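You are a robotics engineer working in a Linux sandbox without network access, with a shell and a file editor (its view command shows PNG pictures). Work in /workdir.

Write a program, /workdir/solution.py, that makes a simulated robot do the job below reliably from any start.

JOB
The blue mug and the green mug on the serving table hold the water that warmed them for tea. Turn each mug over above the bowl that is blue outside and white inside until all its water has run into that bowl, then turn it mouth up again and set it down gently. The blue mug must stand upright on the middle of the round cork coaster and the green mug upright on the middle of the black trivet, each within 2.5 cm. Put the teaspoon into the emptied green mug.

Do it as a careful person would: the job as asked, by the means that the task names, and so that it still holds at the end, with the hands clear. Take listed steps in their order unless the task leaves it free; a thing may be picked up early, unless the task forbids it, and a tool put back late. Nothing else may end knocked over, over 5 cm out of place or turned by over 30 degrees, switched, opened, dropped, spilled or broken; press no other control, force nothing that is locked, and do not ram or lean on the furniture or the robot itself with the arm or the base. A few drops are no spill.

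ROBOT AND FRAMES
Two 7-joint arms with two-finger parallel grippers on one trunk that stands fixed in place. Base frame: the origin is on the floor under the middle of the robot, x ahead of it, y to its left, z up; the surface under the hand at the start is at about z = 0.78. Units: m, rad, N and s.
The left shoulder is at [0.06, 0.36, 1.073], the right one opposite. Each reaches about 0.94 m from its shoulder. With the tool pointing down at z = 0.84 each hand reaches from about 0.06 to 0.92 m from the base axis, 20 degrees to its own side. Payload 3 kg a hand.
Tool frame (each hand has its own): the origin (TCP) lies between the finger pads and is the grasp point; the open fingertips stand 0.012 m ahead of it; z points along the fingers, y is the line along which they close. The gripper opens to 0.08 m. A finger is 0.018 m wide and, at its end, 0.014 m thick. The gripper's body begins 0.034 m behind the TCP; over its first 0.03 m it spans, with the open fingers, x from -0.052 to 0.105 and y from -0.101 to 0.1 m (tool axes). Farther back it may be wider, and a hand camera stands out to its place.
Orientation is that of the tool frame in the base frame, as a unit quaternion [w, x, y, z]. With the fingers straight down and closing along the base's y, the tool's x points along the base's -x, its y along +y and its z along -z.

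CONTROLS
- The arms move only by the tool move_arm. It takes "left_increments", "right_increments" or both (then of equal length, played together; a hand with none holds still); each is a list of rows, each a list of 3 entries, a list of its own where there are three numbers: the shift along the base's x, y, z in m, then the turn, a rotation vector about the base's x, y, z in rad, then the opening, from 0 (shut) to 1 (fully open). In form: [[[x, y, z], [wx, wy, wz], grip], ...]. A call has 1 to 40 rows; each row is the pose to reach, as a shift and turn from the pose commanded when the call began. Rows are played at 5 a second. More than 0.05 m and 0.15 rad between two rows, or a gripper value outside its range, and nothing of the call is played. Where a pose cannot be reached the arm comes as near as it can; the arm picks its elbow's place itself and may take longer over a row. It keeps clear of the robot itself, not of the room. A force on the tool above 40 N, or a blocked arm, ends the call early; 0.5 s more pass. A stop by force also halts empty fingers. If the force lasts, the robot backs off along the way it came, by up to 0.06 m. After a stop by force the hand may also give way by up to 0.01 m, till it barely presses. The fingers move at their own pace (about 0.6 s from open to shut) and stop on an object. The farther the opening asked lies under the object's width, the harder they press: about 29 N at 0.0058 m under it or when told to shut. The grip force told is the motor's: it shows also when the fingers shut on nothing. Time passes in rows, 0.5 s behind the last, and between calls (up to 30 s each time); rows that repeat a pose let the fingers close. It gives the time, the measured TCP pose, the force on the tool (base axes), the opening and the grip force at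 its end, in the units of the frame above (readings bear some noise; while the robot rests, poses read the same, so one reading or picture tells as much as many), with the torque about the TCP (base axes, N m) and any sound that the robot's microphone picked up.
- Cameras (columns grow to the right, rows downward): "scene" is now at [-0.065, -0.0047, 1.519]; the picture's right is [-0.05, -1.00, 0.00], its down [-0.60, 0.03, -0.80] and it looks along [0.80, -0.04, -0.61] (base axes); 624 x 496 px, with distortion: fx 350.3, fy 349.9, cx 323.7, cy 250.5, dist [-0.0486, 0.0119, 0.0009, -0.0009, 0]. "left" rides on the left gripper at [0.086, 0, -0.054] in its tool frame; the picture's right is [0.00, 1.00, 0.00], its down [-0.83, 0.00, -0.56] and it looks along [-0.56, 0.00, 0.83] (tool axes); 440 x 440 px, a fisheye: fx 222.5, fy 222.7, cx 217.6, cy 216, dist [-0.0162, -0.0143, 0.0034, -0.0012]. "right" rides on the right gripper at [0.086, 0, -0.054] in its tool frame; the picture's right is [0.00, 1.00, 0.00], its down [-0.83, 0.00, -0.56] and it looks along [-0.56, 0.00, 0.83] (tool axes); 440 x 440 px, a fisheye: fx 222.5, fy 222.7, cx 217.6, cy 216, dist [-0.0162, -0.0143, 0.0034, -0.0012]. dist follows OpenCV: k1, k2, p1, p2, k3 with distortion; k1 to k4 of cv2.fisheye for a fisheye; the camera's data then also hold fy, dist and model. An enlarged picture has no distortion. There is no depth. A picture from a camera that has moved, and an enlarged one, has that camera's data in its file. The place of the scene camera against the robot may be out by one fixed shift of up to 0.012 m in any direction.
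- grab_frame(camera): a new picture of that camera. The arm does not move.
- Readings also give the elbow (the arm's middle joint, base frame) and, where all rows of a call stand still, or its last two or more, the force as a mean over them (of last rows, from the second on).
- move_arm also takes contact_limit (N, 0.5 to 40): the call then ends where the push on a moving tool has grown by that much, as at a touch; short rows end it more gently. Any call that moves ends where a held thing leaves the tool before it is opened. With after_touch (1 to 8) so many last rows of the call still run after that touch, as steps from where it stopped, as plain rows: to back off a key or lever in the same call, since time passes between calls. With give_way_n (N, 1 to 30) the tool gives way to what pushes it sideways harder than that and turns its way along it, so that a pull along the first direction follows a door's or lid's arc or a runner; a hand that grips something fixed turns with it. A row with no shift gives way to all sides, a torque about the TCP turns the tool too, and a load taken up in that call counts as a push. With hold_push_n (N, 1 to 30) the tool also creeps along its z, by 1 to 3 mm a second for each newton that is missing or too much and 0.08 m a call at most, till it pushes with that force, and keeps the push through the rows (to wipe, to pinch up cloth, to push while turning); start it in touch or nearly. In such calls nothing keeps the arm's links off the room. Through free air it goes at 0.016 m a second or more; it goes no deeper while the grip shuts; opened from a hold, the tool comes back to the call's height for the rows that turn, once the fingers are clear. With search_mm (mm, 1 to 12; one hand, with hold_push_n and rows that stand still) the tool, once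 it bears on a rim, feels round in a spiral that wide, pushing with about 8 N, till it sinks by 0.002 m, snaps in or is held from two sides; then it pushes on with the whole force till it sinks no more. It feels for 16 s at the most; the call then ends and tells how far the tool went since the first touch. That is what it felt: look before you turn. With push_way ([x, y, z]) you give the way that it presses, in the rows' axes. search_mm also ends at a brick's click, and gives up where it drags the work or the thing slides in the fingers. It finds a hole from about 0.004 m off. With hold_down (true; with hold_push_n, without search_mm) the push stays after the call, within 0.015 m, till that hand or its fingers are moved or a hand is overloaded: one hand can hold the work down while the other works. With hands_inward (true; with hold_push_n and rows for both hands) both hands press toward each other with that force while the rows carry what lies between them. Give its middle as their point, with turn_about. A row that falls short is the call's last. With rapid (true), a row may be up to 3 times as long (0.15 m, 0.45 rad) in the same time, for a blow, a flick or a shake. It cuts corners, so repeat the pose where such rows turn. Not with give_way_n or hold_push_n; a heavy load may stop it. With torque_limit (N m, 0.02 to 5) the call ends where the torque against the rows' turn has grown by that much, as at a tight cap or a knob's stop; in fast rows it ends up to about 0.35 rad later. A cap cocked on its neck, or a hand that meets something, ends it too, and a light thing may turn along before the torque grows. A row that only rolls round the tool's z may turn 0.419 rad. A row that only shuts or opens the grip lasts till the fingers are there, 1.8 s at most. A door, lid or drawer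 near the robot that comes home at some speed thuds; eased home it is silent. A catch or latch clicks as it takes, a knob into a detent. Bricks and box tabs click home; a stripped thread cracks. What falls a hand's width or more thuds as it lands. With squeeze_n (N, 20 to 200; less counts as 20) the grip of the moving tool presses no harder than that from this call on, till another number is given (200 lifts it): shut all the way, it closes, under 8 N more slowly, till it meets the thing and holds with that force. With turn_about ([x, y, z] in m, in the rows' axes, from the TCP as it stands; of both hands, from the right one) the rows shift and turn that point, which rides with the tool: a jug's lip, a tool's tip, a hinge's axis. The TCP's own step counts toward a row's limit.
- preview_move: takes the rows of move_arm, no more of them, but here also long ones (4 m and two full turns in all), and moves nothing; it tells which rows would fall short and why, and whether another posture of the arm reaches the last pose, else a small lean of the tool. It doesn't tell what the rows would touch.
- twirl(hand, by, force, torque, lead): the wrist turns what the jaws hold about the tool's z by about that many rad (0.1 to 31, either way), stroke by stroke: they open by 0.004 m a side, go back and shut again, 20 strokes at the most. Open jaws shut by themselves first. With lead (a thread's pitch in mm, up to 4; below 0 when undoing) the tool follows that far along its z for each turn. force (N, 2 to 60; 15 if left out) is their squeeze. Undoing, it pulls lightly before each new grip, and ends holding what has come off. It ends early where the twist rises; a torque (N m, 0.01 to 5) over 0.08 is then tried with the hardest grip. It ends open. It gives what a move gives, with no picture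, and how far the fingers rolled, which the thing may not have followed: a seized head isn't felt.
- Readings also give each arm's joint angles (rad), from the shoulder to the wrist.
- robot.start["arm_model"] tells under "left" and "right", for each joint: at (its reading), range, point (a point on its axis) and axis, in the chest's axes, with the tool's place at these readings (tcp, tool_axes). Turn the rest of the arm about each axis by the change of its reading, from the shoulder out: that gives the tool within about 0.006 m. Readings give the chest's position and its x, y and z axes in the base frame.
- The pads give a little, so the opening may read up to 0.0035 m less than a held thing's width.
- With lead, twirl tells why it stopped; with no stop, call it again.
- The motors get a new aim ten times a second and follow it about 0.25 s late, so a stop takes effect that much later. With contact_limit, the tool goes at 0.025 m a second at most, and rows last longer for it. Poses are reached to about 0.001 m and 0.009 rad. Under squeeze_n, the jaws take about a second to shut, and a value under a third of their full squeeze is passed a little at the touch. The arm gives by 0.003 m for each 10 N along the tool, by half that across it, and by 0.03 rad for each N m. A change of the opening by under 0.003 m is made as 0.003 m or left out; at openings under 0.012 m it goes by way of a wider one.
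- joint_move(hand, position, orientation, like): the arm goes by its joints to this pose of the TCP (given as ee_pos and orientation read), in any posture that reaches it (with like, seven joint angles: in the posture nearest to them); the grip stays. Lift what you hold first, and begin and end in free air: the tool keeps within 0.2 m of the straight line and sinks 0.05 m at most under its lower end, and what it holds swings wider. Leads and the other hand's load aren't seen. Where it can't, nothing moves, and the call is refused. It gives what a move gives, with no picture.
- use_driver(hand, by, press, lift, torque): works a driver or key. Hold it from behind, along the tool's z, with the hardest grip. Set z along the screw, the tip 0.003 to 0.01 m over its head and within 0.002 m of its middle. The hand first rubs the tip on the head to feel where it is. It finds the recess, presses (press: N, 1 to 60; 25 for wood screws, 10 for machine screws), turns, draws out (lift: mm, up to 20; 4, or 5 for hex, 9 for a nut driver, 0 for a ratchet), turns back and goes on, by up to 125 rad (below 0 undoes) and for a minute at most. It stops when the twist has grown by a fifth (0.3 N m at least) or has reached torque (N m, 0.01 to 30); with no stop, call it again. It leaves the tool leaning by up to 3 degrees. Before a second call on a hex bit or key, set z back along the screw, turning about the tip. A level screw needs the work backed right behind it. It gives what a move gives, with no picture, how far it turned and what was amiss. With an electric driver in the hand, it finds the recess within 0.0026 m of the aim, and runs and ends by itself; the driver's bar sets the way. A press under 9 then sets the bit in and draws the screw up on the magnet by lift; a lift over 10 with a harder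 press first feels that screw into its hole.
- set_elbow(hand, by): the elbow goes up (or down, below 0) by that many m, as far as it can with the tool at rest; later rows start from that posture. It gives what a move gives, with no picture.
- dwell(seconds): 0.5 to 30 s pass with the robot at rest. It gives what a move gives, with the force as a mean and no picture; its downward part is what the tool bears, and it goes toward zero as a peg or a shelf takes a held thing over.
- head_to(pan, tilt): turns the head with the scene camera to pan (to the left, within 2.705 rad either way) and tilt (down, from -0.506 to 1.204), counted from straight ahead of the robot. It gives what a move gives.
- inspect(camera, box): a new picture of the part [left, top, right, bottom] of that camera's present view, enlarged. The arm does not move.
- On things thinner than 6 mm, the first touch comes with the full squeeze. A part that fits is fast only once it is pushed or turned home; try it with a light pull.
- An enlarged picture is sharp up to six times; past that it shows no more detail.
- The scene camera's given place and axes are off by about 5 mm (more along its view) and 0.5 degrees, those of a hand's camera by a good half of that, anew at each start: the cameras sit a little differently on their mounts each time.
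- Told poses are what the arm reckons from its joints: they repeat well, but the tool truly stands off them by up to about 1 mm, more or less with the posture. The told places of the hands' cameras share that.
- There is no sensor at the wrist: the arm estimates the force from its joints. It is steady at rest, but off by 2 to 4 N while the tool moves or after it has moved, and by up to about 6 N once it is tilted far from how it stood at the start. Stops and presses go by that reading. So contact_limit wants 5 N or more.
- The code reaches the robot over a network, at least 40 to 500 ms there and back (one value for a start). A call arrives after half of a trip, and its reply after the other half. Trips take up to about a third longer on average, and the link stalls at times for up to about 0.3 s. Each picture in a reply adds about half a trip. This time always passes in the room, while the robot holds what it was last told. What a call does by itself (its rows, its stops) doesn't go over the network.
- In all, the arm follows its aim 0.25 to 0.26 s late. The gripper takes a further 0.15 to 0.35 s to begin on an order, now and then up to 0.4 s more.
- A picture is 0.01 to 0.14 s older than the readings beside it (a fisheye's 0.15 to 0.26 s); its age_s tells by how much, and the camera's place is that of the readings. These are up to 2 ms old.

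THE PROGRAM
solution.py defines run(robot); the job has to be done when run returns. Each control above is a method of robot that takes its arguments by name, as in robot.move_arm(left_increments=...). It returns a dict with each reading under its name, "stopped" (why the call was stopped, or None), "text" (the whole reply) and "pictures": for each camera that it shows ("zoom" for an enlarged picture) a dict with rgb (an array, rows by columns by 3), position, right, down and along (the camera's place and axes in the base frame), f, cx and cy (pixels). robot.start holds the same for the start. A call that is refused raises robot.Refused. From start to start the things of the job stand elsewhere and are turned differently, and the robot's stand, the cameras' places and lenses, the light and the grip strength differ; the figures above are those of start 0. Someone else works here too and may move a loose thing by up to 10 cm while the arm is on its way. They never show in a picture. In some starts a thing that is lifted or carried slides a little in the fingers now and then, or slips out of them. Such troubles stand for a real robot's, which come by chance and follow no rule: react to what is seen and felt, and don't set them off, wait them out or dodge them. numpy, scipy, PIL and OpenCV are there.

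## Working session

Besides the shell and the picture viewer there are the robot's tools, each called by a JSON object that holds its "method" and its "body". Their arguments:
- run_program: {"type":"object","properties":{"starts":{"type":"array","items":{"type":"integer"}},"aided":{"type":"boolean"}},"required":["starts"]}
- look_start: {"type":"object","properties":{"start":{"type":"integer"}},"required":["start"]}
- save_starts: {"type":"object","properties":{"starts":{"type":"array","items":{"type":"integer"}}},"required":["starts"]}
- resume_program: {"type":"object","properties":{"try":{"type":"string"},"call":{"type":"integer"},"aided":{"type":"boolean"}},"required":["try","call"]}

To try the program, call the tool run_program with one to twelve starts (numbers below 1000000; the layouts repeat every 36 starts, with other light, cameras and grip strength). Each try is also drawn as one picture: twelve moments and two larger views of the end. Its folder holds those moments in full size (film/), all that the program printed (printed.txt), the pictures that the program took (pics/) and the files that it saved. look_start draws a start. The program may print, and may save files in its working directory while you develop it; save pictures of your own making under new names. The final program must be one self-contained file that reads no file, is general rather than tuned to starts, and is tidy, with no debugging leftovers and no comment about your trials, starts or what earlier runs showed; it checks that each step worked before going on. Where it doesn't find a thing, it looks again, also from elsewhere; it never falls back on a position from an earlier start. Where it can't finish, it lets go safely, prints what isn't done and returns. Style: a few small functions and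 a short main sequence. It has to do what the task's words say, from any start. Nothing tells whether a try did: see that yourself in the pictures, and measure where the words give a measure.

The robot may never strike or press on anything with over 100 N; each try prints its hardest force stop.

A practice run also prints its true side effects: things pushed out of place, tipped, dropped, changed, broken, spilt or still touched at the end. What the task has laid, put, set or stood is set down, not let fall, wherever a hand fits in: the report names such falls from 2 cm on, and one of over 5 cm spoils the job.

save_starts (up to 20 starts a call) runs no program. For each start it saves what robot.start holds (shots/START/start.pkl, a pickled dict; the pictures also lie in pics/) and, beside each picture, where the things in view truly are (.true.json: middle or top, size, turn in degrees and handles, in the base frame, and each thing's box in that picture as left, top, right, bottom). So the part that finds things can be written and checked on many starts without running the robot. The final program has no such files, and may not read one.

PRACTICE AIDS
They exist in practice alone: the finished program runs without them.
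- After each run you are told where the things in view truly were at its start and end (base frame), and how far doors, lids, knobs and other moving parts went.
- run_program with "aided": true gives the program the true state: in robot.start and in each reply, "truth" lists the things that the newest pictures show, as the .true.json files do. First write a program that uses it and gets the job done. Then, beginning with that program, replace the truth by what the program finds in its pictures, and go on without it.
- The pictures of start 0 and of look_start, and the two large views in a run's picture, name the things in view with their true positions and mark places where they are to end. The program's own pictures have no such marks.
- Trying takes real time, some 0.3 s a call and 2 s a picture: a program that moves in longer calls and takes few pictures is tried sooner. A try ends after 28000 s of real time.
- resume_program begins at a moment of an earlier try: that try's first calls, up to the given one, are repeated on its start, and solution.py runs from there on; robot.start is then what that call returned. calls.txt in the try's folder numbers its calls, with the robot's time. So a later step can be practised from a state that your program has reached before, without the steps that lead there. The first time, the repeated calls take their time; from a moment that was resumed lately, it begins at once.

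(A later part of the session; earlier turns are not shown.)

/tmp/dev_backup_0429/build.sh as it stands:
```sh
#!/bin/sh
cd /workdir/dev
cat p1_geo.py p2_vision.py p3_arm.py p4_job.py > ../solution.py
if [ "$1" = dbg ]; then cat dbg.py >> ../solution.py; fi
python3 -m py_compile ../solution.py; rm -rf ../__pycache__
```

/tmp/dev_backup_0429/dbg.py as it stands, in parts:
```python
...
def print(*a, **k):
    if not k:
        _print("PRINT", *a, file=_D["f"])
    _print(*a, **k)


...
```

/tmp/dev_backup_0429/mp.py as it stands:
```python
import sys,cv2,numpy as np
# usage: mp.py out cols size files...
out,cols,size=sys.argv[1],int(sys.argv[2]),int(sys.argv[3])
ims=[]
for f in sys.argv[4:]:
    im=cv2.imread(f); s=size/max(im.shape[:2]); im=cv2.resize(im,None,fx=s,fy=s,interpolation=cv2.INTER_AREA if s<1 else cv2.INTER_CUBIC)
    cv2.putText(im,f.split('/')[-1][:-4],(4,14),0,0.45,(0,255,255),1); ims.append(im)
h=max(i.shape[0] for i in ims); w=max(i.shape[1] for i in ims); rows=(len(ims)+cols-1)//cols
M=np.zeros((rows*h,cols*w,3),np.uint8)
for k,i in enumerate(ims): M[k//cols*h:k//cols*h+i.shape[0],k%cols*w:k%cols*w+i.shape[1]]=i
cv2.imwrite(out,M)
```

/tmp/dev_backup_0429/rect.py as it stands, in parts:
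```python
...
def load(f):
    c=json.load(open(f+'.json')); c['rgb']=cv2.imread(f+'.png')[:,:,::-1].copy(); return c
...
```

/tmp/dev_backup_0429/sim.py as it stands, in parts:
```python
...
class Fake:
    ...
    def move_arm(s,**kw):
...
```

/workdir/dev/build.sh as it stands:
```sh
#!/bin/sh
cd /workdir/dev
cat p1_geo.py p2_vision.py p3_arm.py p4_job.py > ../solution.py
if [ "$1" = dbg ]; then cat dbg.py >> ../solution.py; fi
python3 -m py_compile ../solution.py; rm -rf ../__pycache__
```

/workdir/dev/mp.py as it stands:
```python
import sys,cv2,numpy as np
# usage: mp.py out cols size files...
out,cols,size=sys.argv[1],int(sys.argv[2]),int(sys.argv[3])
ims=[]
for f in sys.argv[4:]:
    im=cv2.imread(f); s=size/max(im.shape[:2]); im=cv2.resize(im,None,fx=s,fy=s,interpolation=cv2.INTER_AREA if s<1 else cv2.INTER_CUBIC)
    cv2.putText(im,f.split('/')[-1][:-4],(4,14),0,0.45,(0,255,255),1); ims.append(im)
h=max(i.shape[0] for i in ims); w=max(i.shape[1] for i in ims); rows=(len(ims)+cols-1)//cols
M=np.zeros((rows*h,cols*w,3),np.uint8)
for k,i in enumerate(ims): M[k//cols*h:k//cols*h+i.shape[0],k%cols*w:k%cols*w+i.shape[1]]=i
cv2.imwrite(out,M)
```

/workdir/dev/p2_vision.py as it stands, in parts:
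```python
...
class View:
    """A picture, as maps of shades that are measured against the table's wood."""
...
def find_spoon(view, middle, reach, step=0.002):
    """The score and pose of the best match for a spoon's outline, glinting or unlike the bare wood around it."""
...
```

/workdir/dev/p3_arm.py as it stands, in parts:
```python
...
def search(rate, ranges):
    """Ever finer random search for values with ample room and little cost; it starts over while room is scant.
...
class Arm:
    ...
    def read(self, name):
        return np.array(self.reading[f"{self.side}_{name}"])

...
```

```bash
cd /workdir/runs/051_start201 && ls; cat printed.txt | head -30; wc -l calls.txt; sed -n '100,260p' calls.txt | cut -c1-170
```

```text
calls.txt
film
film.png
pics
printed.txt
solution.py
Trying to put the teaspoon into the green mug: the teaspoon has slipped out of the fingers.
Trying to put the teaspoon into the green mug: the teaspoon has slipped out of the fingers.
Trying to put the teaspoon into the green mug: the teaspoon has slipped out of the fingers.
Trying to put the teaspoon into the green mug: the teaspoon is nowhere to be seen.
Trying to put the teaspoon into the green mug: the teaspoon is nowhere to be seen.
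Not done: put the teaspoon into the green mug.
253 calls.txt
100 269.2 s grab_frame
101 269.5 s inspect
102 269.7 s inspect
103 270.0 s inspect
104 288.2 s joint_move
105 290.2 s move_arm
106 291.7 s move_arm
107 291.9 s grab_frame
108 296.1 s move_arm
109 296.2 s grab_frame
110 299.8 s move_arm
111 300.0 s grab_frame
112 303.8 s move_arm
113 303.9 s grab_frame
114 305.4 s move_arm
115 307.2 s move_arm
116 310.3 s move_arm
117 313.4 s move_arm
118 313.5 s grab_frame
119 316.6 s move_arm
120 316.8 s grab_frame
121 320.1 s move_arm
122 320.3 s grab_frame
123 322.5 s move_arm
124 325.1 s move_arm
125 326.5 s move_arm
126 328.8 s move_arm
127 328.9 s grab_frame
128 331.3 s move_arm
129 333.6 s joint_move
130 334.7 s head_to
131 334.9 s grab_frame
132 335.2 s inspect
133 335.4 s inspect
134 335.7 s inspect
135 345.2 s head_to
136 345.4 s grab_frame
137 345.6 s inspect
138 368.2 s joint_move
139 370.5 s move_arm
140 372.3 s move_arm
141 372.5 s grab_frame
142 379.4 s move_arm
143 379.5 s grab_frame
144 384.0 s move_arm
145 385.9 s move_arm
146 389.5 s move_arm
147 393.0 s move_arm
148 393.1 s grab_frame
149 398.5 s move_arm
150 398.7 s grab_frame
151 400.8 s move_arm
152 403.5 s move_arm
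153 405.1 s move_arm
154 407.4 s move_arm
155 410.5 s move_arm
156 414.9 s joint_move
157 416.0 s head_to
158 416.2 s grab_frame
159 416.4 s inspect
160 416.7 s inspect
161 417.0 s inspect
162 426.6 s head_to
163 426.8 s grab_frame
164 427.1 s inspect
165 438.5 s joint_move
166 440.7 s move_arm
167 442.8 s move_arm
168 442.9 s grab_frame
169 450.0 s move_arm
170 450.1 s grab_frame
171 454.4 s move_arm
172 456.3 s move_arm
173 458.3 s move_arm
174 460.0 s move_arm
175 462.2 s move_arm
176 464.5 s move_arm
177 467.6 s joint_move
178 468.8 s head_to
179 469.0 s grab_frame
180 469.2 s inspect
181 469.5 s inspect
182 469.7 s inspect
183 480.2 s head_to
184 480.4 s grab_frame
185 480.6 s inspect
186 491.3 s joint_move
187 493.6 s move_arm
188 495.4 s move_arm
189 495.6 s grab_frame
190 502.5 s move_arm
191 502.6 s grab_frame
192 506.9 s move_arm
193 508.9 s move_arm
194 510.7 s move_arm
195 512.6 s move_arm
196 514.8 s move_arm
197 517.1 s move_arm
198 520.3 s joint_move
199 521.4 s head_to
200 521.6 s grab_frame
201 521.9 s inspect
202 522.1 s inspect
203 522.4 s inspect
204 532.3 s head_to
205 532.5 s grab_frame
206 532.8 s inspect
207 543.1 s joint_move
208 545.4 s move_arm
209 547.4 s move_arm
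210 547.6 s grab_frame
211 554.6 s move_arm
212 554.8 s grab_frame
213 559.1 s move_arm
214 560.9 s move_arm
215 564.6 s move_arm
216 567.1 s move_arm
217 568.8 s move_arm
218 571.0 s move_arm
219 572.7 s move_arm
220 575.4 s joint_move
221 576.5 s head_to
222 576.7 s grab_frame
223 577.0 s inspect
224 577.3 s inspect
225 577.5 s inspect
226 587.8 s joint_move
227 588.0 s grab_frame
228 590.6 s joint_move
229 595.0 s joint_move
230 595.2 s grab_frame
231 597.7 s joint_move
232 600.6 s head_to
233 600.8 s grab_frame
234 601.0 s inspect
235 601.3 s inspect
236 601.6 s inspect
237 611.4 s joint_move
238 611.5 s grab_frame
239 614.2 s joint_move
240 618.5 s joint_move
241 618.7 s grab_frame
242 621.3 s joint_move
243 624.3 s head_to
244 624.4 s grab_frame
245 624.7 s inspect
246 625.0 s inspect
247 625.2 s inspect
248 636.2 s joint_move
249 636.4 s grab_frame
250 638.9 s joint_move
251 643.4 s joint_move
252 643.5 s grab_frame
253 646.0 s joint_move
```

View /workdir/runs/051_start201/film.png

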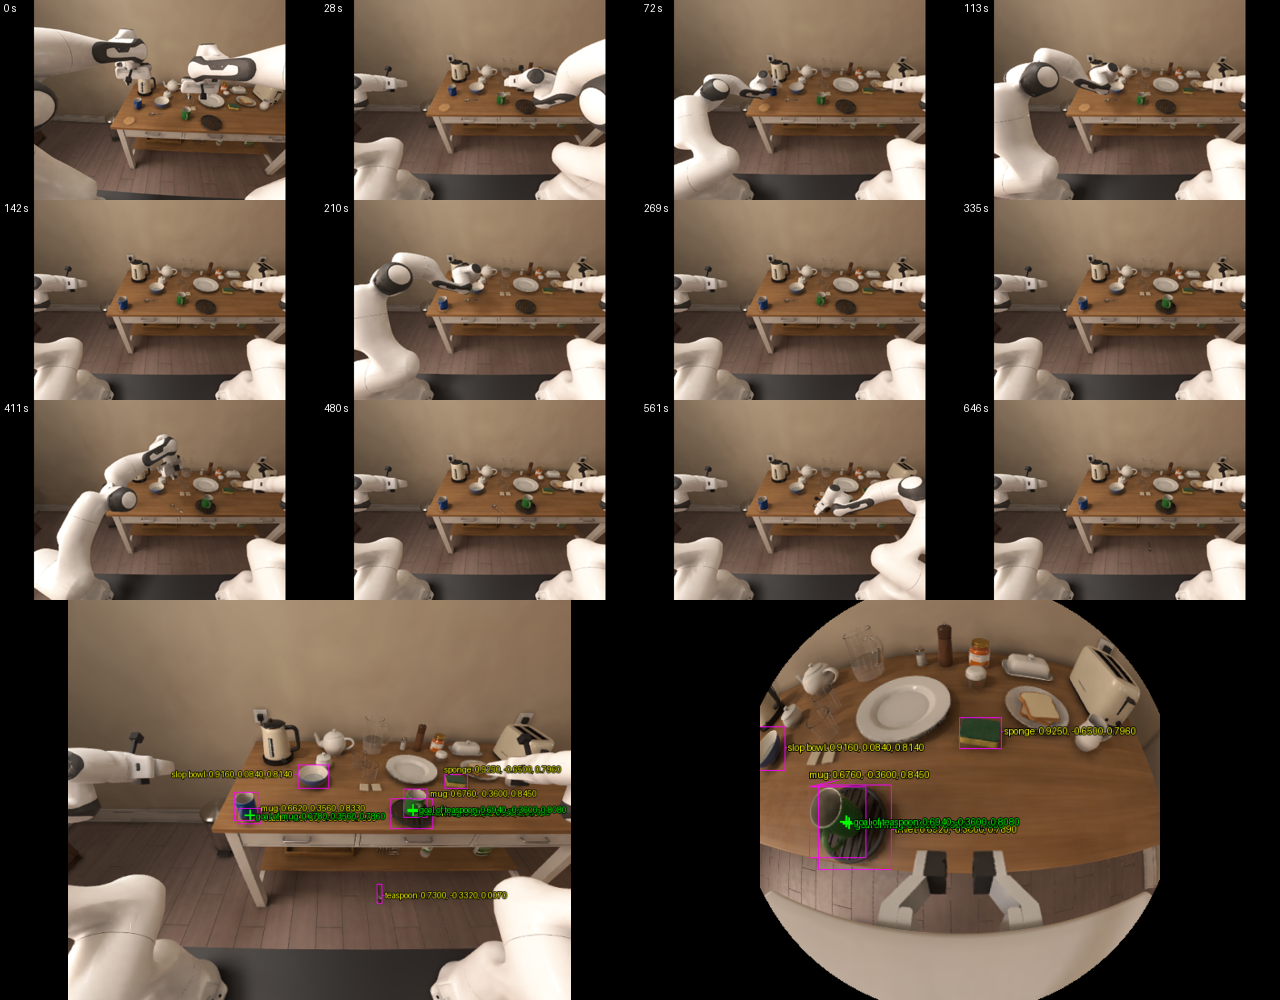

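```bash
cd /workdir && ls runs/051_start201/pics | grep png | sed -n '1,400p' | tr '\n' ' ' | cut -c1-4500; cat dev/dbg.py; cat dev/pic.py
```

```text
000_left.png 000_right.png 000_scene.png 005_scene.png 006_zoom.png 007_zoom.png 008_zoom.png 011_left.png 015_right.png 018_scene.png 019_zoom.png 020_zoom.png 021_zoom.png 026_left.png 029_left.png 031_left.png 034_left.png 039_left.png 041_left.png 045_left.png 053_left.png 059_left.png 061_left.png 064_left.png 070_left.png 074_scene.png 075_zoom.png 076_zoom.png 077_zoom.png 082_left.png 084_left.png 087_left.png 089_left.png 094_left.png 096_left.png 099_left.png 105_left.png 110_left.png 112_left.png 121_scene.png 122_zoom.png 123_zoom.png 124_zoom.png 129_right.png 131_right.png 133_right.png 136_right.png 141_right.png 143_right.png 146_right.png 151_right.png 155_scene.png 156_zoom.png 157_zoom.png 158_zoom.png 160_scene.png 161_zoom.png 166_left.png 168_left.png 174_left.png 176_left.png 185_scene.png 186_zoom.png 187_zoom.png 188_zoom.png 190_scene.png 191_zoom.png 195_right.png 198_right.png 207_scene.png 208_zoom.png 209_zoom.png 210_zoom.png 212_scene.png 213_zoom.png 217_right.png 219_right.png 229_scene.png 230_zoom.png 231_zoom.png 232_zoom.png 234_scene.png 235_zoom.png 239_right.png 241_right.png 252_scene.png 253_zoom.png 254_zoom.png 255_zoom.png 257_left.png 260_right.png 263_scene.png 264_zoom.png 265_zoom.png 266_zoom.png 268_left.png 271_right.png 274_scene.png 275_zoom.png 276_zoom.png 277_zoom.png 279_left.png 282_right.png 


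# ---- dev only
import pickle as _pk, traceback as _tb, time as _time
np.set_printoptions(precision=3, suppress=True, linewidth=220)
_D = {"truth": [], "n": 0, "log": [], "f": open("dbg.txt", "w")}


def _p(*a):
    print(*a, file=_D["f"], flush=True)


class _Spy:
    def __init__(s, robot):
        s._r, s.start, s.Refused = robot, robot.start, robot.Refused

    def __getattr__(s, name):
        def call(**kw):
            _D["n"] += 1
            try:
                r = getattr(s._r, name)(**kw)
            except s.Refused as e:
                _p("   REFUSED", name, e)
                raise
            if r.get("truth"):
                _D["truth"] = r["truth"]
            side = kw.get("hand") or ("left" if "left_increments" in kw else "right" if "right_increments" in kw else None)
            if side:
                _p(f"   #{_D['n']} {r['clock']:.0f}s {name[:5]} {side[0]} {len(kw.get(side + '_increments', []))}", np.array(r[side + "_ee_pos"]),
                   np.round(r[side + "_joint angles"], 2), "F", np.array(r[side + "_wrist_force"]), "op", r[side + "_opening"], r[side + "_gripper_force"],
                   "STOP " + str(r["stopped"]) if r["stopped"] else "", [l for l in r["text"].split("\n") if "sound" in l.lower() or "heard" in l.lower()] or "")
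            for cam, pic in r.get("pictures", {}).items():
                _D["pic"] = (cam, {k: v for k, v in pic.items()})
            return r
        return call


def _tpose(t):
    y = np.radians(t.get("yaw", 0))
    c = np.array(t["centre"])
    if t["name"] == "mug":
        c = c - 0.019 * np.array([np.cos(y), np.sin(y), 0])
    return c


def _true(name, at):
    ts = [t for t in _D["truth"] if t["name"].split()[-1] == name.split()[-1] and "centre" in t]
    if not ts:
        return ""
    t = min(ts, key=lambda t: norm(_tpose(t)[:2] - at[:2]))
    return f"err {((at - _tpose(t)) * 1e3).round(1)} yaw {t.get('yaw')} tilt {t.get('tilt')} z {t.get('foot_top_z')}"


_find, _search, _run, _look, _past, _survey, _print = Table.match, search, run, Table.look, look_past_load, Table.survey, print


def _find2(self, view, name, middle, reach):
    score, pose = _find(self, view, name, middle, reach)
    if np.ndim(reach) == 0 or score > 0.3:
        _p(f" #{_D['n']} find {name} {score:.2f}", place(pose), f"h {np.degrees(heading(pose)):.0f}", _true(name, place(pose)))
    return score, pose


def look_past_load(arm):
    before = arm.load
    try:
        return _past(arm)
    finally:
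        name, new, _ = arm.load
        thing = arm.pose @ new
        mid = carry(thing, [(0, 0, 0.0475 if name in MATS else 0.007)])[0]
        _p(f" #{_D['n']} held {name}", "tcp", place(inv(new)) * 1e3, f"dip {np.degrees(np.arctan2(-new[2, 2], new[0, 2])):.1f} tilt {np.degrees(tilt(thing)):.0f} h {np.degrees(heading(thing)):.0f}", _true(name, mid))
        _D["log"].append((_D["n"], "held", name, arm.pose, before.pose, new, _D["truth"], _D["pic"]))


def search(rate, ranges):
    v = _search(rate, ranges)
    r, c = rate(v[:, None])
    _p(f" plan room {r[0]:.2f} cost {np.ravel(c)[0]:.2f}", v[7:] if len(v) > 8 else v)
    return v


def _look2(self, view, name, *a, **k):
    off = _look(self, view, name, *a, **k)
    _p(f"  look {name} off {off * 1e3:.1f} heading {np.degrees(heading(self.poses[name])):.1f}")
    return off


def _survey2(self):
    _survey(self)
    _p("SURVEY unseen", self.unseen, [f"{n} {apart(self.poses[n], self.poses[m]) * 1e3:.0f}" for n, m in MATS.items() if n in self.poses and m in self.poses])


_share = share_changed


def share_changed(*a):
    _p(" changed", _share(*a))
    return _share(*a)


def print(*a, **k):
    if not k:
        _print("PRINT", *a, file=_D["f"])
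    _print(*a, **k)


Table.match, Table.look, Table.survey = _find2, _look2, _survey2


def run(robot):
    try:
        _run(_Spy(robot))
    except Exception:
        _tb.print_exc()
    _pk.dump(_D["log"], open("log.pkl", "wb"))
import sys,glob
# usage: pic.py run n... -> file names of the pictures of these calls
d='/workdir/runs/'+sys.argv[1]
calls=[int(l.split()[0]) for l in open(d+'/calls.txt') if l.split()[-1] in('grab_frame','inspect')]
js=[j for j in sorted(glob.glob(d+'/pics/*.json')) if '/000_' not in j and 'true' not in j]
J=dict(zip(calls,js))
print(' '.join(J[int(n)][:-5]+'.png' for n in sys.argv[2:]))
```

```bash
cd /workdir && python3 dev/mp.py /tmp/m.png 4 380 $(python3 dev/pic.py 051_start201 141 143 148 150 168 170 189 191 210 212 )
```

```text
(no output)
```

View /tmp/m.png

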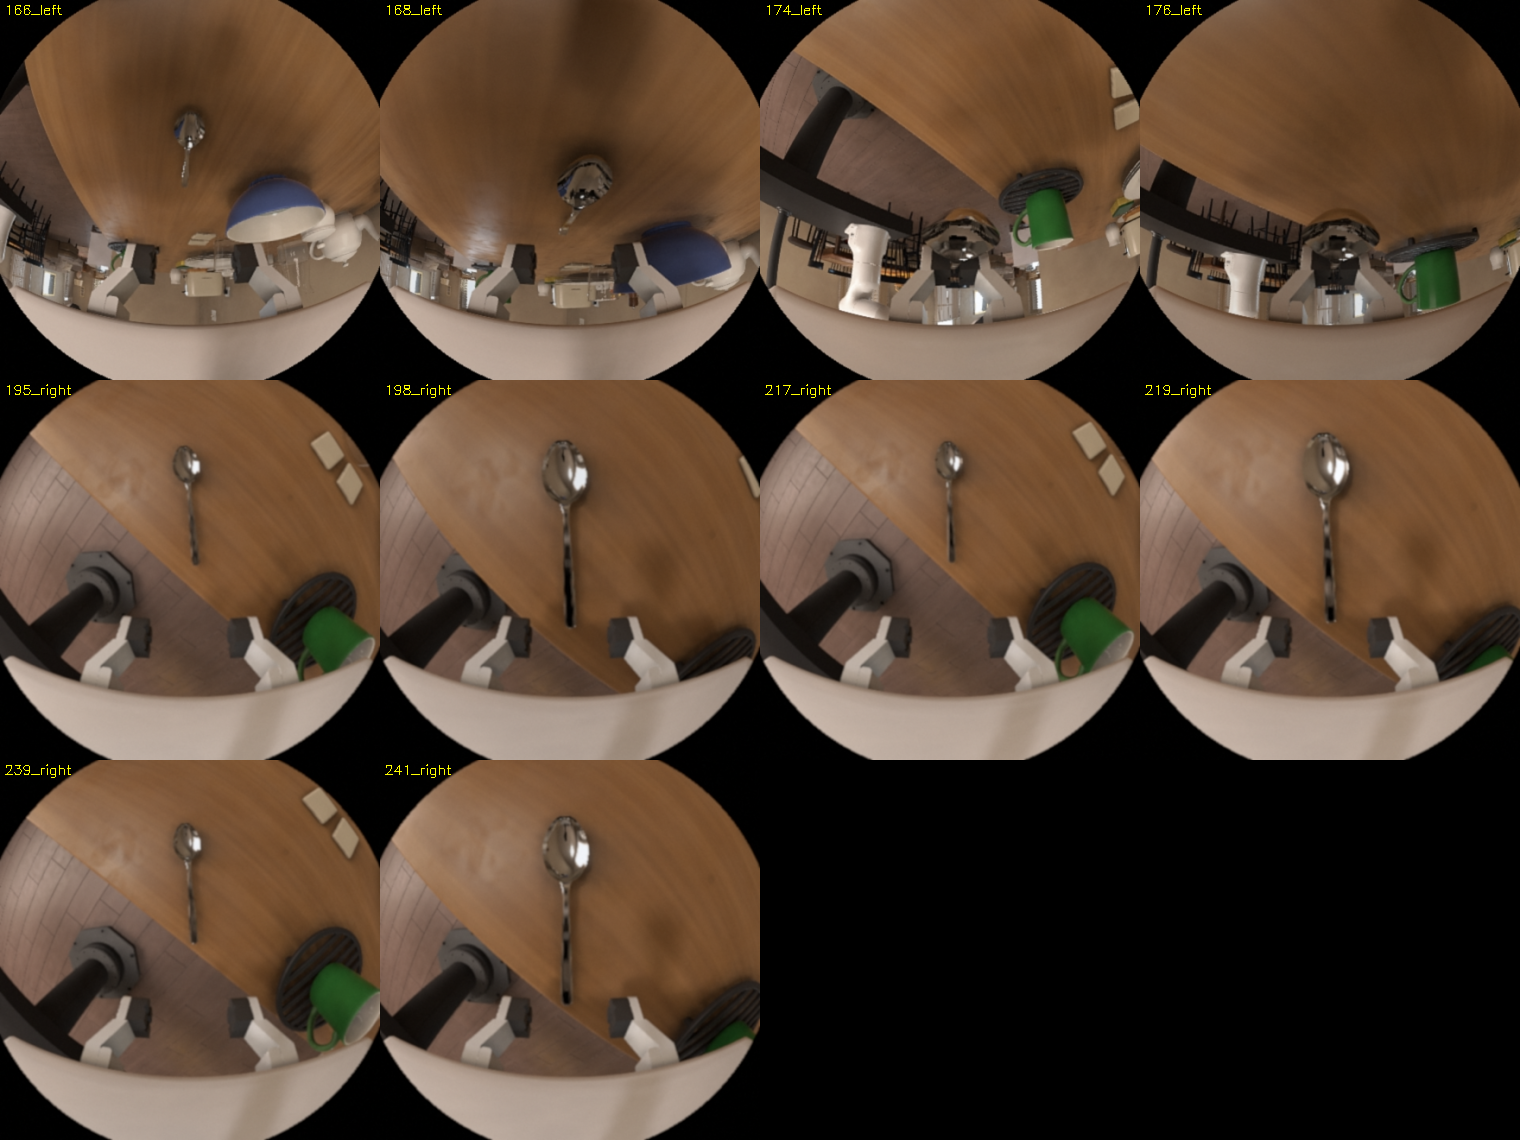

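```bash
cd /workdir && cp solution.py /tmp/solution_051.py && sh dev/build.sh dbg
```

```text
(no output)
```

{"method": "run_program", "body": {"starts": [201,203,202], "aided": true}}

```text
start 201: the program ran to its end; ended at 469 s after 196 calls; force stops 0; side effects: mug tipped; mug was dropped, not set down; mug was let fall 11 cm into its place; picture: runs/052_start201/film.png
truly, at the start (base frame, m): mug middle [0.858, 0.319, 0.827], turned 180.0 degrees; slop bowl middle [0.916, 0.084, 0.814], turned 173.0 degrees; coaster top [0.678, 0.356, 0.786], turned 135.0 degrees; mug middle [0.734, -0.144, 0.827], turned 180.0 degrees; trivet top [0.692, -0.36, 0.798], turned -11.0 degrees; teaspoon middle [0.777, 0.129, 0.787], turned 98.0 degrees; trivet middle [0.692, -0.36, 0.789], turned -11.0 degrees
truly, at the end (base frame, m): mug middle [0.662, 0.358, 0.833], turned 180.0 degrees; slop bowl middle [0.916, 0.084, 0.814], turned 173.0 degrees; coaster top [0.678, 0.356, 0.786], turned 135.0 degrees; mug middle [0.762, -0.253, 0.815], turned -151.0 degrees; trivet top [0.692, -0.36, 0.798], turned -10.0 degrees; teaspoon middle [0.777, 0.129, 0.787], turned 98.0 degrees; trivet middle [0.692, -0.36, 0.789], turned -10.0 degrees; coaster middle [0.678, 0.356, 0.783], turned 135.0 degrees; sponge middle [0.925, -0.65, 0.796]
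truly, parts that move: kettle switch turns from 0 (shut) to 14 (open) degrees: 0 at the start, 0 to 0 on the way, 0 at the end; left serving table drawer slides from 0 (shut) to 340 (open) mm: 0 at the start, 0 to 0 on the way, 0 at the end; kettle lid turns from 0 (shut) to 82 (open) degrees: -0 at the start, -0 to -0 on the way, -0 at the end; middle serving table drawer slides from 0 (shut) to 340 (open) mm: 0 at the start, 0 to 0 on the way, 0 at the end
Trying to empty the green mug and stand it on the trivet: the green mug has slipped out of the fingers.
Trying to empty the green mug and stand it on the trivet: the green mug is nowhere to be seen.
Trying to empty the green mug and stand it on the trivet: the green mug is nowhere to be seen.
Trying to empty the green mug and stand it on the trivet: the green mug is nowhere to be seen.
Trying to put the teaspoon into the green mug: the green mug is nowhere to be seen.
Trying to put the teaspoon into the green mug: the green mug is nowhere to be seen.
Trying to put the teaspoon into the green mug: the green mug is nowhere to be seen.
Not done: empty the green mug and stand it on the trivet; put the teaspoon into the green mug.

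start 203: the program ran to its end; ended at 513 s after 213 calls; force stops 0; side effects: none; picture: runs/052_start203/film.png
truly, at the start (base frame, m): mug middle [0.876, 0.395, 0.827], turned 180.0 degrees; slop bowl middle [0.916, 0.067, 0.814], turned -109.0 degrees; coaster top [0.65, 0.288, 0.786], turned -166.0 degrees; mug middle [0.746, -0.221, 0.827], turned 180.0 degrees; trivet top [0.692, -0.406, 0.798], turned 158.0 degrees; teaspoon middle [0.726, -0.125, 0.787], turned 173.0 degrees; coaster middle [0.65, 0.288, 0.783], turned -166.0 degrees; trivet middle [0.692, -0.406, 0.789], turned 158.0 degrees
truly, at the end (base frame, m): mug middle [0.639, 0.291, 0.833], turned 179.0 degrees; slop bowl middle [0.916, 0.067, 0.814], turned -109.0 degrees; coaster top [0.65, 0.288, 0.786], turned -166.0 degrees; mug middle [0.675, -0.407, 0.845], turned -178.0 degrees; trivet top [0.692, -0.406, 0.798], turned 158.0 degrees; teaspoon middle [0.687, -0.389, 0.867], turned -76.0 degrees; trivet middle [0.692, -0.406, 0.789], turned 158.0 degrees; coaster middle [0.65, 0.288, 0.783], turned -166.0 degrees; sponge middle [0.925, -0.65, 0.796]
truly, parts that move: kettle switch turns from 0 (shut) to 14 (open) degrees: 0 at the start, 0 to 0 on the way, 0 at the end; kettle lid turns from 0 (shut) to 82 (open) degrees: -0 at the start, -0 to -0 on the way, -0 at the end; left serving table drawer slides from 0 (shut) to 340 (open) mm: 0 at the start, 0 to 0 on the way, 0 at the end; middle serving table drawer slides from 0 (shut) to 340 (open) mm: 0 at the start, 0 to 0 on the way, 0 at the end
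Trying to empty the green mug and stand it on the trivet: the green mug has slipped out of the fingers.
Done.

start 202: the program ran to its end; ended at 484 s after 186 calls; force stops 0; side effects: none; picture: runs/052_start202/film.png
truly, at the start (base frame, m): mug middle [0.882, 0.412, 0.827], turned 180.0 degrees; slop bowl middle [0.88, -0.044, 0.814], turned 110.0 degrees; coaster top [0.851, 0.194, 0.786], turned 9.0 degrees; mug middle [0.648, -0.204, 0.827], turned 180.0 degrees; trivet top [0.688, -0.46, 0.798], turned -11.0 degrees; teaspoon middle [0.662, 0.059, 0.787], turned 102.0 degrees; coaster middle [0.851, 0.194, 0.783], turned 9.0 degrees
truly, at the end (base frame, m): mug middle [0.836, 0.196, 0.833], turned 177.0 degrees; slop bowl middle [0.88, -0.044, 0.814], turned 110.0 degrees; coaster top [0.851, 0.194, 0.786], turned 8.0 degrees; mug middle [0.674, -0.457, 0.845], turned 179.0 degrees; trivet top [0.688, -0.46, 0.798], turned -12.0 degrees; teaspoon middle [0.701, -0.472, 0.867], turned 127.0 degrees; trivet middle [0.688, -0.46, 0.789], turned -12.0 degrees; sponge middle [0.925, -0.7, 0.796]
truly, parts that move: kettle switch turns from 0 (shut) to 14 (open) degrees: 0 at the start, 0 to 0 on the way, 0 at the end; kettle lid turns from 0 (shut) to 82 (open) degrees: -0 at the start, -0 to -0 on the way, -0 at the end; left serving table drawer slides from 0 (shut) to 340 (open) mm: 0 at the start, 0 to 0 on the way, 0 at the end; middle serving table drawer slides from 0 (shut) to 340 (open) mm: 0 at the start, 0 to 0 on the way, 0 at the end
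Trying to put the teaspoon into the green mug: the teaspoon is not where it was.
Trying to put the teaspoon into the green mug: the teaspoon is not where it was.
Trying to put the teaspoon into the green mug: the teaspoon is not where it was.
Done.
```

```bash
cd /workdir && grep -n -B14 -A3 "PRINT" runs/052_start202/dbg.txt | cut -c1-200 | head -90; echo; grep -n -B12 -A2 "slipped" runs/052_start201/dbg.txt runs/052_start203/dbg.txt | cut -c1-260
```

```text
159- #104 find teaspoon 0.86 [0.664 0.058 0.78 ] h 96 err [ 2. -1. -7.] yaw 102.0 tilt 0 z [0.78, 0.794]
160- #104 find teaspoon 0.89 [0.664 0.058 0.78 ] h 96 err [ 2. -1. -7.] yaw 102.0 tilt 0 z [0.78, 0.794]
161- #104 find teaspoon 0.43 [ 0.86  -0.244  0.78 ] h -84 err [ 198. -303.   -7.] yaw 102.0 tilt 0 z [0.78, 0.794]
162-SURVEY unseen [] ['blue mug 3', 'green mug 6']
163- plan room 0.25 cost 0.04 [-0.219 -0.035  1.296  0.941  0.002  1.131  0.113]
164-   #108 281s joint r 0 [ 0.671 -0.011  1.079] [-0.18  0.56  0.83  1.49 -0.18  1.13 -1.08] F [-1.2  0.  -0.3] op 0.0799 0.1  
165-   #109 283s move_ r 8 [ 0.672 -0.012  0.921] [-0.13  0.73  0.72  1.65 -0.26  0.82 -1.08] F [-0.5 -2.4 -0.3] op 0.0799 0.0  
166-   #110 285s move_ r 4 [ 0.672 -0.012  0.921] [-0.13  0.73  0.72  1.65 -0.26  0.82 -1.08] F [-0.5 -2.5 -0.2] op 0.0439 0.0  
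167- #111 find teaspoon 0.60 [0.664 0.06  0.78 ] h 100 err [ 2.  1. -7.] yaw 102.0 tilt 0 z [0.78, 0.794]
168- #111 find teaspoon 0.60 [0.664 0.06  0.78 ] h 100 err [ 2.  1. -7.] yaw 102.0 tilt 0 z [0.78, 0.794]
169-  look teaspoon off 5.8 heading 100.0
170-   #112 293s move_ r 28 [0.672 0.015 0.833] [-0.02  0.92  0.64  1.56 -0.34  0.74 -1.1 ] F [-0.9 -0.8 -1. ] op 0.0439 0.0  
171- #113 find teaspoon 0.40 [ 0.558 -0.058  0.78 ] h -24 err [-104. -117.   -7.] yaw 102.0 tilt 0 z [0.78, 0.794]
172- #113 find teaspoon 0.26 [0.664 0.058 0.78 ] h 100 err [ 2. -1. -7.] yaw 102.0 tilt 0 z [0.78, 0.794]
173:PRINT Trying to put the teaspoon into the green mug: the teaspoon is not where it was.
174-   #114 296s move_ r 4 [0.672 0.015 0.833] [-0.02  0.92  0.64  1.56 -0.34  0.74 -1.1 ] F [-0.7 -1.  -1.2] op 0.058 0.1  
175-   #115 299s move_ r 8 [ 0.674 -0.001  0.891] [-0.09  0.81  0.7   1.6  -0.29  0.81 -1.13] F [-0.5 -0.3  0. ] op 0.058 0.1  
176-   #116 301s move_ r 9 [ 0.675 -0.001  1.08 ] [-0.14  0.61  0.82  1.43 -0.19  1.17 -1.12] F [-1.4  0.  -0.6] op 0.058 0.0  
--
184- #122 find teaspoon 0.86 [0.664 0.058 0.78 ] h 96 err [ 2. -1. -7.] yaw 102.0 tilt 0 z [0.78, 0.794]
185- #122 find teaspoon 0.89 [0.664 0.058 0.78 ] h 96 err [ 2. -1. -7.] yaw 102.0 tilt 0 z [0.78, 0.794]
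186- #122 find teaspoon 0.43 [ 0.86  -0.244  0.78 ] h -84 err [ 198. -303.   -7.] yaw 102.0 tilt 0 z [0.78, 0.794]
187-SURVEY unseen [] ['blue mug 3', 'green mug 6']
188- plan room 0.28 cost 0.06 [ 0.078 -0.031  1.239  0.006  0.026  1.132  0.097]
189-   #126 329s joint r 0 [ 0.673 -0.015  1.08 ] [-0.27  0.6   0.92  1.51 -0.19  1.1  -1.1 ] F [-1.5 -0.7 -0.4] op 0.058 0.2  
190-   #127 331s move_ r 8 [ 0.673 -0.016  0.918] [-0.2   0.78  0.79  1.66 -0.28  0.81 -1.11] F [-0.4 -0.2  0.1] op 0.058 0.1  
191-   #128 333s move_ r 4 [ 0.673 -0.016  0.919] [-0.21  0.78  0.8   1.66 -0.28  0.8  -1.12] F [-2.   0.7  1.9] op 0.0439 0.1  
192- #129 find teaspoon 0.55 [0.664 0.058 0.78 ] h 100 err [ 2. -1. -7.] yaw 102.0 tilt 0 z [0.78, 0.794]
193- #129 find teaspoon 0.55 [0.664 0.058 0.78 ] h 100 err [ 2. -1. -7.] yaw 102.0 tilt 0 z [0.78, 0.794]
194-  look teaspoon off 5.8 heading 100.0
195-   #130 341s move_ r 28 [0.672 0.014 0.833] [-0.09  0.95  0.71  1.57 -0.35  0.72 -1.15] F [-1.9 -1.3  1.5] op 0.0439 0.0  
196- #131 find teaspoon 0.42 [ 0.558 -0.056  0.78 ] h -20 err [-104. -115.   -7.] yaw 102.0 tilt 0 z [0.78, 0.794]
197- #131 find teaspoon 0.23 [0.664 0.056 0.78 ] h 104 err [ 2. -3. -7.] yaw 102.0 tilt 0 z [0.78, 0.794]
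198:PRINT Trying to put the teaspoon into the green mug: the teaspoon is not where it was.
199-   #132 344s move_ r 4 [0.672 0.014 0.833] [-0.09  0.95  0.71  1.57 -0.35  0.72 -1.15] F [-1.7 -1.1  1.2] op 0.058 0.0  
200-   #133 347s move_ r 8 [ 0.675 -0.005  0.89 ] [-0.16  0.84  0.77  1.62 -0.31  0.8  -1.17] F [-1.8  0.9 -0.6] op 0.058 0.1  
201-   #134 349s move_ r 9 [ 0.676 -0.006  1.08 ] [-0.23  0.64  0.91  1.45 -0.2   1.15 -1.16] F [-0.5  0.1 -0.6] op 0.058 0.0  
--
209- #140 find teaspoon 0.86 [0.664 0.058 0.78 ] h 96 err [ 2. -1. -7.] yaw 102.0 tilt 0 z [0.78, 0.794]
210- #140 find teaspoon 0.88 [0.664 0.06  0.78 ] h 96 err [ 2.  1. -7.] yaw 102.0 tilt 0 z [0.78, 0.794]
211- #140 find teaspoon 0.43 [ 0.86  -0.244  0.78 ] h -84 err [ 198. -303.   -7.] yaw 102.0 tilt 0 z [0.78, 0.794]
212-SURVEY unseen [] ['blue mug 3', 'green mug 6']
213- plan room 0.24 cost 0.04 [ 0.125 -0.031  1.326  0.641  0.004  1.262  0.118]
214-   #144 378s joint r 0 [ 0.67  -0.002  1.08 ] [ 0.25  0.46  0.28  1.46  0.11  1.14 -1.22] F [-1.2 -2.3  1.3] op 0.058 0.0  
215-   #145 380s move_ r 8 [ 0.671 -0.003  0.92 ] [ 0.26  0.62  0.28  1.63  0.09  0.82 -1.27] F [-0.1  1.5 -0.8] op 0.058 0.1  
216-   #146 382s move_ r 4 [ 0.671 -0.003  0.921] [ 0.26  0.62  0.28  1.63  0.09  0.82 -1.26] F [-0.6  1.4 -0.9] op 0.0439 0.1  
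217- #147 find teaspoon 0.63 [0.664 0.06  0.78 ] h 100 err [ 2.  1. -7.] yaw 102.0 tilt 0 z [0.78, 0.794]
218- #147 find teaspoon 0.63 [0.664 0.06  0.78 ] h 100 err [ 2.  1. -7.] yaw 102.0 tilt 0 z [0.78, 0.794]
219-  look teaspoon off 5.8 heading 100.0
220-   #148 390s move_ r 27 [0.671 0.019 0.833] [ 0.29  0.81  0.28  1.55  0.05  0.73 -1.31] F [-1.2  0.4  1.4] op 0.0439 0.0  
221- #149 find teaspoon 0.46 [ 0.554 -0.056  0.78 ] h -24 err [-108. -115.   -7.] yaw 102.0 tilt 0 z [0.78, 0.794]
222- #149 find teaspoon 0.28 [0.664 0.058 0.78 ] h 100 err [ 2. -1. -7.] yaw 102.0 tilt 0 z [0.78, 0.794]
223:PRINT Trying to put the teaspoon into the green mug: the teaspoon is not where it was.
224-   #150 393s move_ r 4 [0.671 0.019 0.834] [ 0.29  0.81  0.28  1.55  0.05  0.73 -1.31] F [-1.5  0.1  1.5] op 0.058 0.0  
225-   #151 395s move_ r 8 [0.674 0.005 0.892] [ 0.25  0.7   0.3   1.58  0.06  0.82 -1.32] F [-3.8 -0.4 -0.2] op 0.058 0.1  
226-   #152 398s move_ r 9 [0.674 0.005 1.081] [ 0.23  0.5   0.33  1.4   0.08  1.19 -1.26] F [-1.1 -0.7  0.8] op 0.058 0.0  
--
258-   #176 472s move_ r 8 [ 0.679 -0.44   0.961] [ 0.11  0.26 -0.2   2.13 -0.95  0.52  1.67] F [-1.1 -0.2  0.6] op 0.0211 0.0  
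259-   #177 474s move_ r 6 [ 0.678 -0.439  1.08 ] [ 0.11  0.07 -0.16  2.08 -0.76  0.72  1.42] F [-1.2  0.7  0.7] op 0.0211 0.1  
260-   #178 479s joint r 0 [ 0.599 -0.601  1.08 ] [-1.8   0.44  1.2   2.07 -2.13 -0.28 -1.7 ] F [-1.7 -1.9  0.1] op 0.0211 0.0  
261- changed 0.13466666666666666
262- #186 find blue mug 0.96 [0.855 0.193 0.786] h 0 err [ -0.5  -1.8 -47. ] yaw 177.0 tilt 0 z [0.786, 0.881]
263- #186 find blue mug 0.96 [0.855 0.193 0.786] h 0 err [ -0.4  -1.9 -47. ] yaw 177.0 tilt 0 z [0.786, 0.881]
264- #186 find green mug 0.93 [ 0.695 -0.454  0.798] h 0 err [  1.9   3.4 -47. ] yaw 179.0 tilt 0 z [0.798, 0.893]
265- #186 find bowl 0.54 [ 0.882 -0.043  0.78 ] h 0 err [  1.5   0.7 -34. ] yaw 110.0 tilt 0 z [0.78, 0.848]
266- #186 find bowl 0.97 [ 0.881 -0.044  0.78 ] h 0 err [  1.5   0.1 -34. ] yaw 110.0 tilt 0 z [0.78, 0.848]
267- #186 find bowl 0.47 [ 0.882 -0.044  0.78 ] h 0 err [  1.6  -0.5 -34. ] yaw 110.0 tilt 0 z [0.78, 0.848]
268- #186 find teaspoon 0.41 [0.882 0.162 0.78 ] h -172 err [181. 634. -87.] yaw 127.0 tilt 63 z [0.801, 0.933]
269- #186 find teaspoon 0.45 [ 0.86  -0.244  0.78 ] h -84 err [159. 228. -87.] yaw 127.0 tilt 63 z [0.801, 0.933]
270- #186 find teaspoon 0.48 [ 0.85  -0.582  0.78 ] h -20 err [ 149. -110.  -87.] yaw 127.0 tilt 63 z [0.801, 0.933]
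271-SURVEY unseen ['teaspoon'] ['blue mug 3', 'green mug 6']
272:PRINT Done.

runs/052_start201/dbg.txt-164- #106 find green mug 0.86 [ 0.75  -0.146  0.78 ] h 0 err [ -1.1  -0.3 -47. ] yaw -178.0 tilt 0 z [0.78, 0.875]
runs/052_start201/dbg.txt-165-  look green mug off 2.1 heading 1.3
runs/052_start201/dbg.txt-166-   #107 291s move_ r 16 [ 0.703 -0.147  0.896] [-0.71  0.98  1.17  1.94 -1.74  0.81 -1.79] F [-0.9  2.   1. ] op 0.0799 0.0  
runs/052_start201/dbg.txt-167- #108 find green mug 0.86 [ 0.75  -0.146  0.78 ] h 0 err [ -0.7  -0.5 -47. ] yaw -178.0 tilt 0 z [0.78, 0.875]
runs/052_start201/dbg.txt-168-  look green mug off 0.4 heading 1.3
runs/052_start201/dbg.txt-169-   #109 295s move_ r 14 [ 0.704 -0.147  0.855] [-0.67  1.04  1.11  1.92 -1.83  0.79 -1.72] F [-2.   0.8 -0.6] op 0.0799 0.1  
runs/052_start201/dbg.txt-170- #110 find green mug 0.80 [ 0.75  -0.145  0.78 ] h 0 err [ -0.6   0.5 -47. ] yaw -178.0 tilt 0 z [0.78, 0.875]
runs/052_start201/dbg.txt-171-  look green mug off 1.0 heading 1.3
runs/052_start201/dbg.txt-172-   #111 299s move_ r 15 [ 0.748 -0.144  0.857] [-0.59  1.1   1.08  1.76 -1.78  0.78 -1.83] F [-2.3  1.   1.7] op 0.0799 0.1  
runs/052_start201/dbg.txt-173-   #113 300s move_ r 3 [ 0.748 -0.146  0.856] [-0.59  1.1   1.07  1.76 -1.78  0.78 -1.83] F [-2.8  0.4  0.9] op 0.0799 0.1  
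runs/052_start201/dbg.txt-174-   #114 302s move_ r 4 [ 0.749 -0.145  0.856] [-0.59  1.1   1.07  1.75 -1.78  0.78 -1.83] F [-1.5  0.1  1.4] op 0.0774 24.8  
runs/052_start201/dbg.txt-175-   #115 305s move_ r 12 [ 0.748 -0.146  0.966] [-0.69  0.97  1.24  1.8  -1.58  0.87 -1.96] F [-0.8 -0.1  0.1] op 0.049 0.1 STOP stopped in row 12 (right hand): the held thing left the tool; the commanded pose is now the measured o
runs/052_start201/dbg.txt:176:PRINT Trying to empty the green mug and stand it on the trivet: the green mug has slipped out of the fingers.
runs/052_start201/dbg.txt-177-   #116 307s move_ r 4 [ 0.749 -0.146  0.966] [-0.69  0.97  1.24  1.8  -1.58  0.87 -1.96] F [-1.4  0.1  0.6] op 0.0634 0.1  
runs/052_start201/dbg.txt-178-   #117 310s move_ r 8 [ 0.717 -0.147  1.017] [-0.8   0.87  1.37  1.91 -1.49  0.9  -1.97] F [-1.6  1.   2.3] op 0.0634 0.1  
--
runs/052_start203/dbg.txt-206- #136 find green mug 0.76 [0.681 0.1   0.78 ] h 0 err [ -0.8  -1.5 -47. ] yaw -179.0 tilt 0 z [0.78, 0.875]
runs/052_start203/dbg.txt-207-  look green mug off 4.5 heading -0.5
runs/052_start203/dbg.txt-208-   #137 354s move_ r 16 [0.634 0.1   0.896] [-0.16  1.14  1.21  1.66 -1.76  1.15 -1.54] F [1.3 1.9 0.9] op 0.08 0.0  
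runs/052_start203/dbg.txt-209- #138 find green mug 0.85 [0.681 0.1   0.78 ] h 0 err [ -1.3  -1.7 -47. ] yaw -179.0 tilt 0 z [0.78, 0.875]
runs/052_start203/dbg.txt-210-  look green mug off 0.6 heading -0.5
runs/052_start203/dbg.txt-211-   #139 358s move_ r 14 [0.634 0.1   0.856] [-0.14  1.2   1.16  1.65 -1.82  1.12 -1.51] F [1.5 1.8 0.6] op 0.08 0.1  
runs/052_start203/dbg.txt-212- #140 find green mug 0.87 [0.681 0.1   0.78 ] h 0 err [ -1.1  -1.5 -47. ] yaw -179.0 tilt 0 z [0.78, 0.875]
runs/052_start203/dbg.txt-213-  look green mug off 0.3 heading -0.5
runs/052_start203/dbg.txt-214-   #141 361s move_ r 15 [0.679 0.1   0.855] [-0.09  1.26  1.15  1.49 -1.81  1.1  -1.62] F [0.8 1.2 2.2] op 0.08 0.0  
runs/052_start203/dbg.txt-215-   #143 363s move_ r 3 [0.679 0.1   0.857] [-0.09  1.25  1.15  1.49 -1.81  1.1  -1.62] F [0.1 1.6 0.8] op 0.08 0.0  
runs/052_start203/dbg.txt-216-   #144 365s move_ r 4 [0.679 0.1   0.857] [-0.09  1.25  1.15  1.49 -1.81  1.1  -1.62] F [0.3 1.6 0.7] op 0.0774 41.1  
runs/052_start203/dbg.txt-217-   #145 367s move_ r 12 [0.679 0.1   0.923] [-0.13  1.17  1.23  1.51 -1.72  1.16 -1.68] F [1.5 1.8 0.1] op 0.0 32.0 STOP stopped in row 8 (right hand): the held thing left the tool; the commanded pose is now the measured one 
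runs/052_start203/dbg.txt:218:PRINT Trying to empty the green mug and stand it on the trivet: the green mug has slipped out of the fingers.
runs/052_start203/dbg.txt-219-   #146 368s move_ r 4 [0.679 0.1   0.923] [-0.13  1.17  1.23  1.51 -1.72  1.16 -1.68] F [2.4 1.5 0.3] op 0.0139 0.2  
runs/052_start203/dbg.txt-220-   #147 370s move_ r 8 [0.647 0.101 0.974] [-0.18  1.08  1.31  1.62 -1.65  1.22 -1.66] F [1.3 2.6 0.8] op 0.0139 0.0  
```

```bash
cd /workdir && python3 dev/mp.py /tmp/m.png 4 400 $(python3 dev/pic.py 052_start202 111 113 147 149) && grep -h "find teaspoon" runs/0{44,45,48,49,50,52}_*/dbg.txt | awk '{print $4}' | sort -n | awk '{a[int($1*20)]++} END{for(i=-4;i<21;i++) if(a[i]) print i/20, a[i]}' | tr '\n' ';'
```

```text
0 2;0.2 1;0.25 3;0.3 2;0.35 34;0.4 210;0.45 47;0.5 97;0.55 91;0.6 32;0.65 16;0.7 24;0.75 60;0.8 99;0.85 83;0.9 101;0.95 106;1 1;
```

View /tmp/m.png

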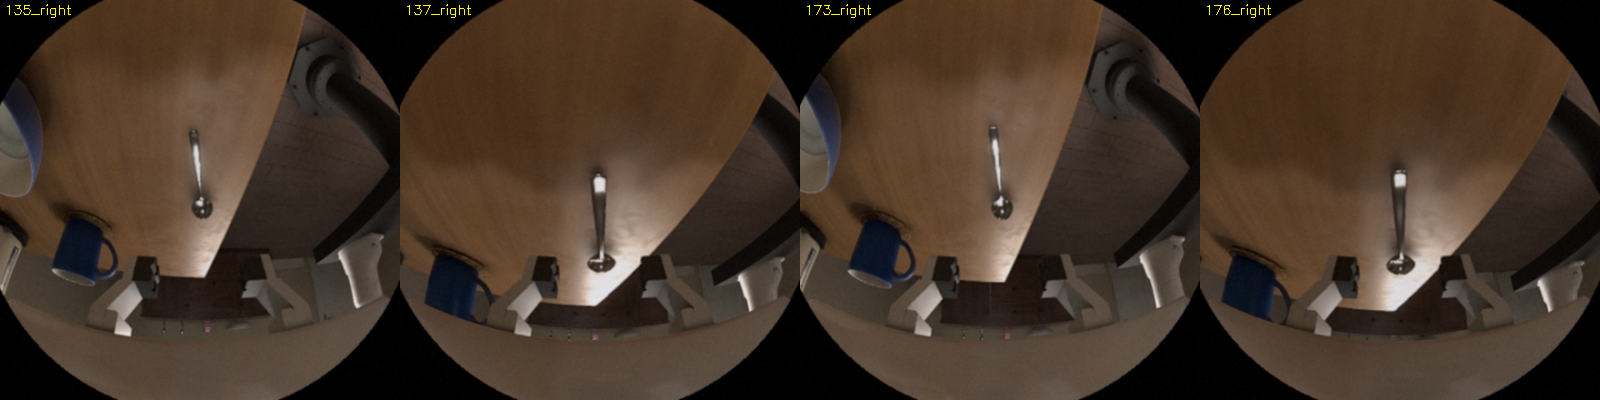

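```bash
cd /workdir && cat > /tmp/fp.py <<'EOF'
import sys,glob,json,re
sys.path.insert(0,'/workdir')
import numpy as np, cv2
exec(open('/workdir/dev/p1_geo.py').read()+open('/workdir/dev/p2_vision.py').read())
import subprocess
rng=np.random.default_rng(1)
out=[];true=[]
for d in sorted(glob.glob('/workdir/runs/04[89]_*'))+sorted(glob.glob('/workdir/runs/05[02]_*')):
    txt=open(d+'/dbg.txt').read().split('\n')
    calls=[int(l.split()[0]) for l in open(d+'/calls.txt') if l.split()[-1] in('grab_frame','inspect')]
    js=[j for j in sorted(glob.glob(d+'/pics/*.json')) if '/000_' not in j and 'true' not in j]
    J=dict(zip(calls,js))
    for a,b in zip(txt,txt[1:]):
        if 'look teaspoon' in b and 'find teaspoon' in a:
            n=int(re.search(r'#(\d+)',a).group(1)); at=np.array(re.search(r'\[([^\]]*)\]',a).group(1).split(),float)
            j=J.get(n)
            if not j or 'zoom' in j or 'scene' in j: continue
            cam=json.load(open(j)); cam['rgb']=cv2.imread(j[:-5]+'.png')[...,::-1].copy()
            try: v=View(cam)
            except Exception as e: continue
            true.append(find_spoon(v,at[:2],0.03)[0])
            for k in range(2):
                a_=rng.uniform(0,6.28); p=at[:2]+0.13*np.array([np.cos(a_),np.sin(a_)])
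                if p[0]>0.64: out.append(find_spoon(v,p,0.03)[0])
print('true',np.sort(true).round(2)[:12],len(true))
print('false quantiles',np.quantile(out,[.1,.25,.5,.75,.9,1]).round(2),len(out))
EOF
python3 /tmp/fp.py
cat > solution.py <<'EOF'
def run(robot):
    def show(t, r):
        print(t, r["clock"], r["right_ee_pos"], r["right_orientation"], r["right_wrist_force"], r["right_opening"], r["right_gripper_force"], r["stopped"])
    show("start", robot.start)
    r = robot.move_arm(right_increments=[[[0, 0, 0], [0, 0, 0], 0]] * 4); show("shut", r)
    robot.grab_frame(camera="right")
    for i in range(4):
        r = robot.move_arm(right_increments=[[[0, 0, 0.008], [0, 0, 0], 0], [[0, 0, 0.02], [0, 0, 0], 0]]); show("up", r)
        robot.grab_frame(camera="right")
EOF
```

```text
true [0.41 0.57 0.58 0.59 0.6  0.63 0.64 0.66 0.66 0.66 0.66 0.69] 60
false quantiles [-0.    0.    0.    0.11  0.38  0.64] 79
```

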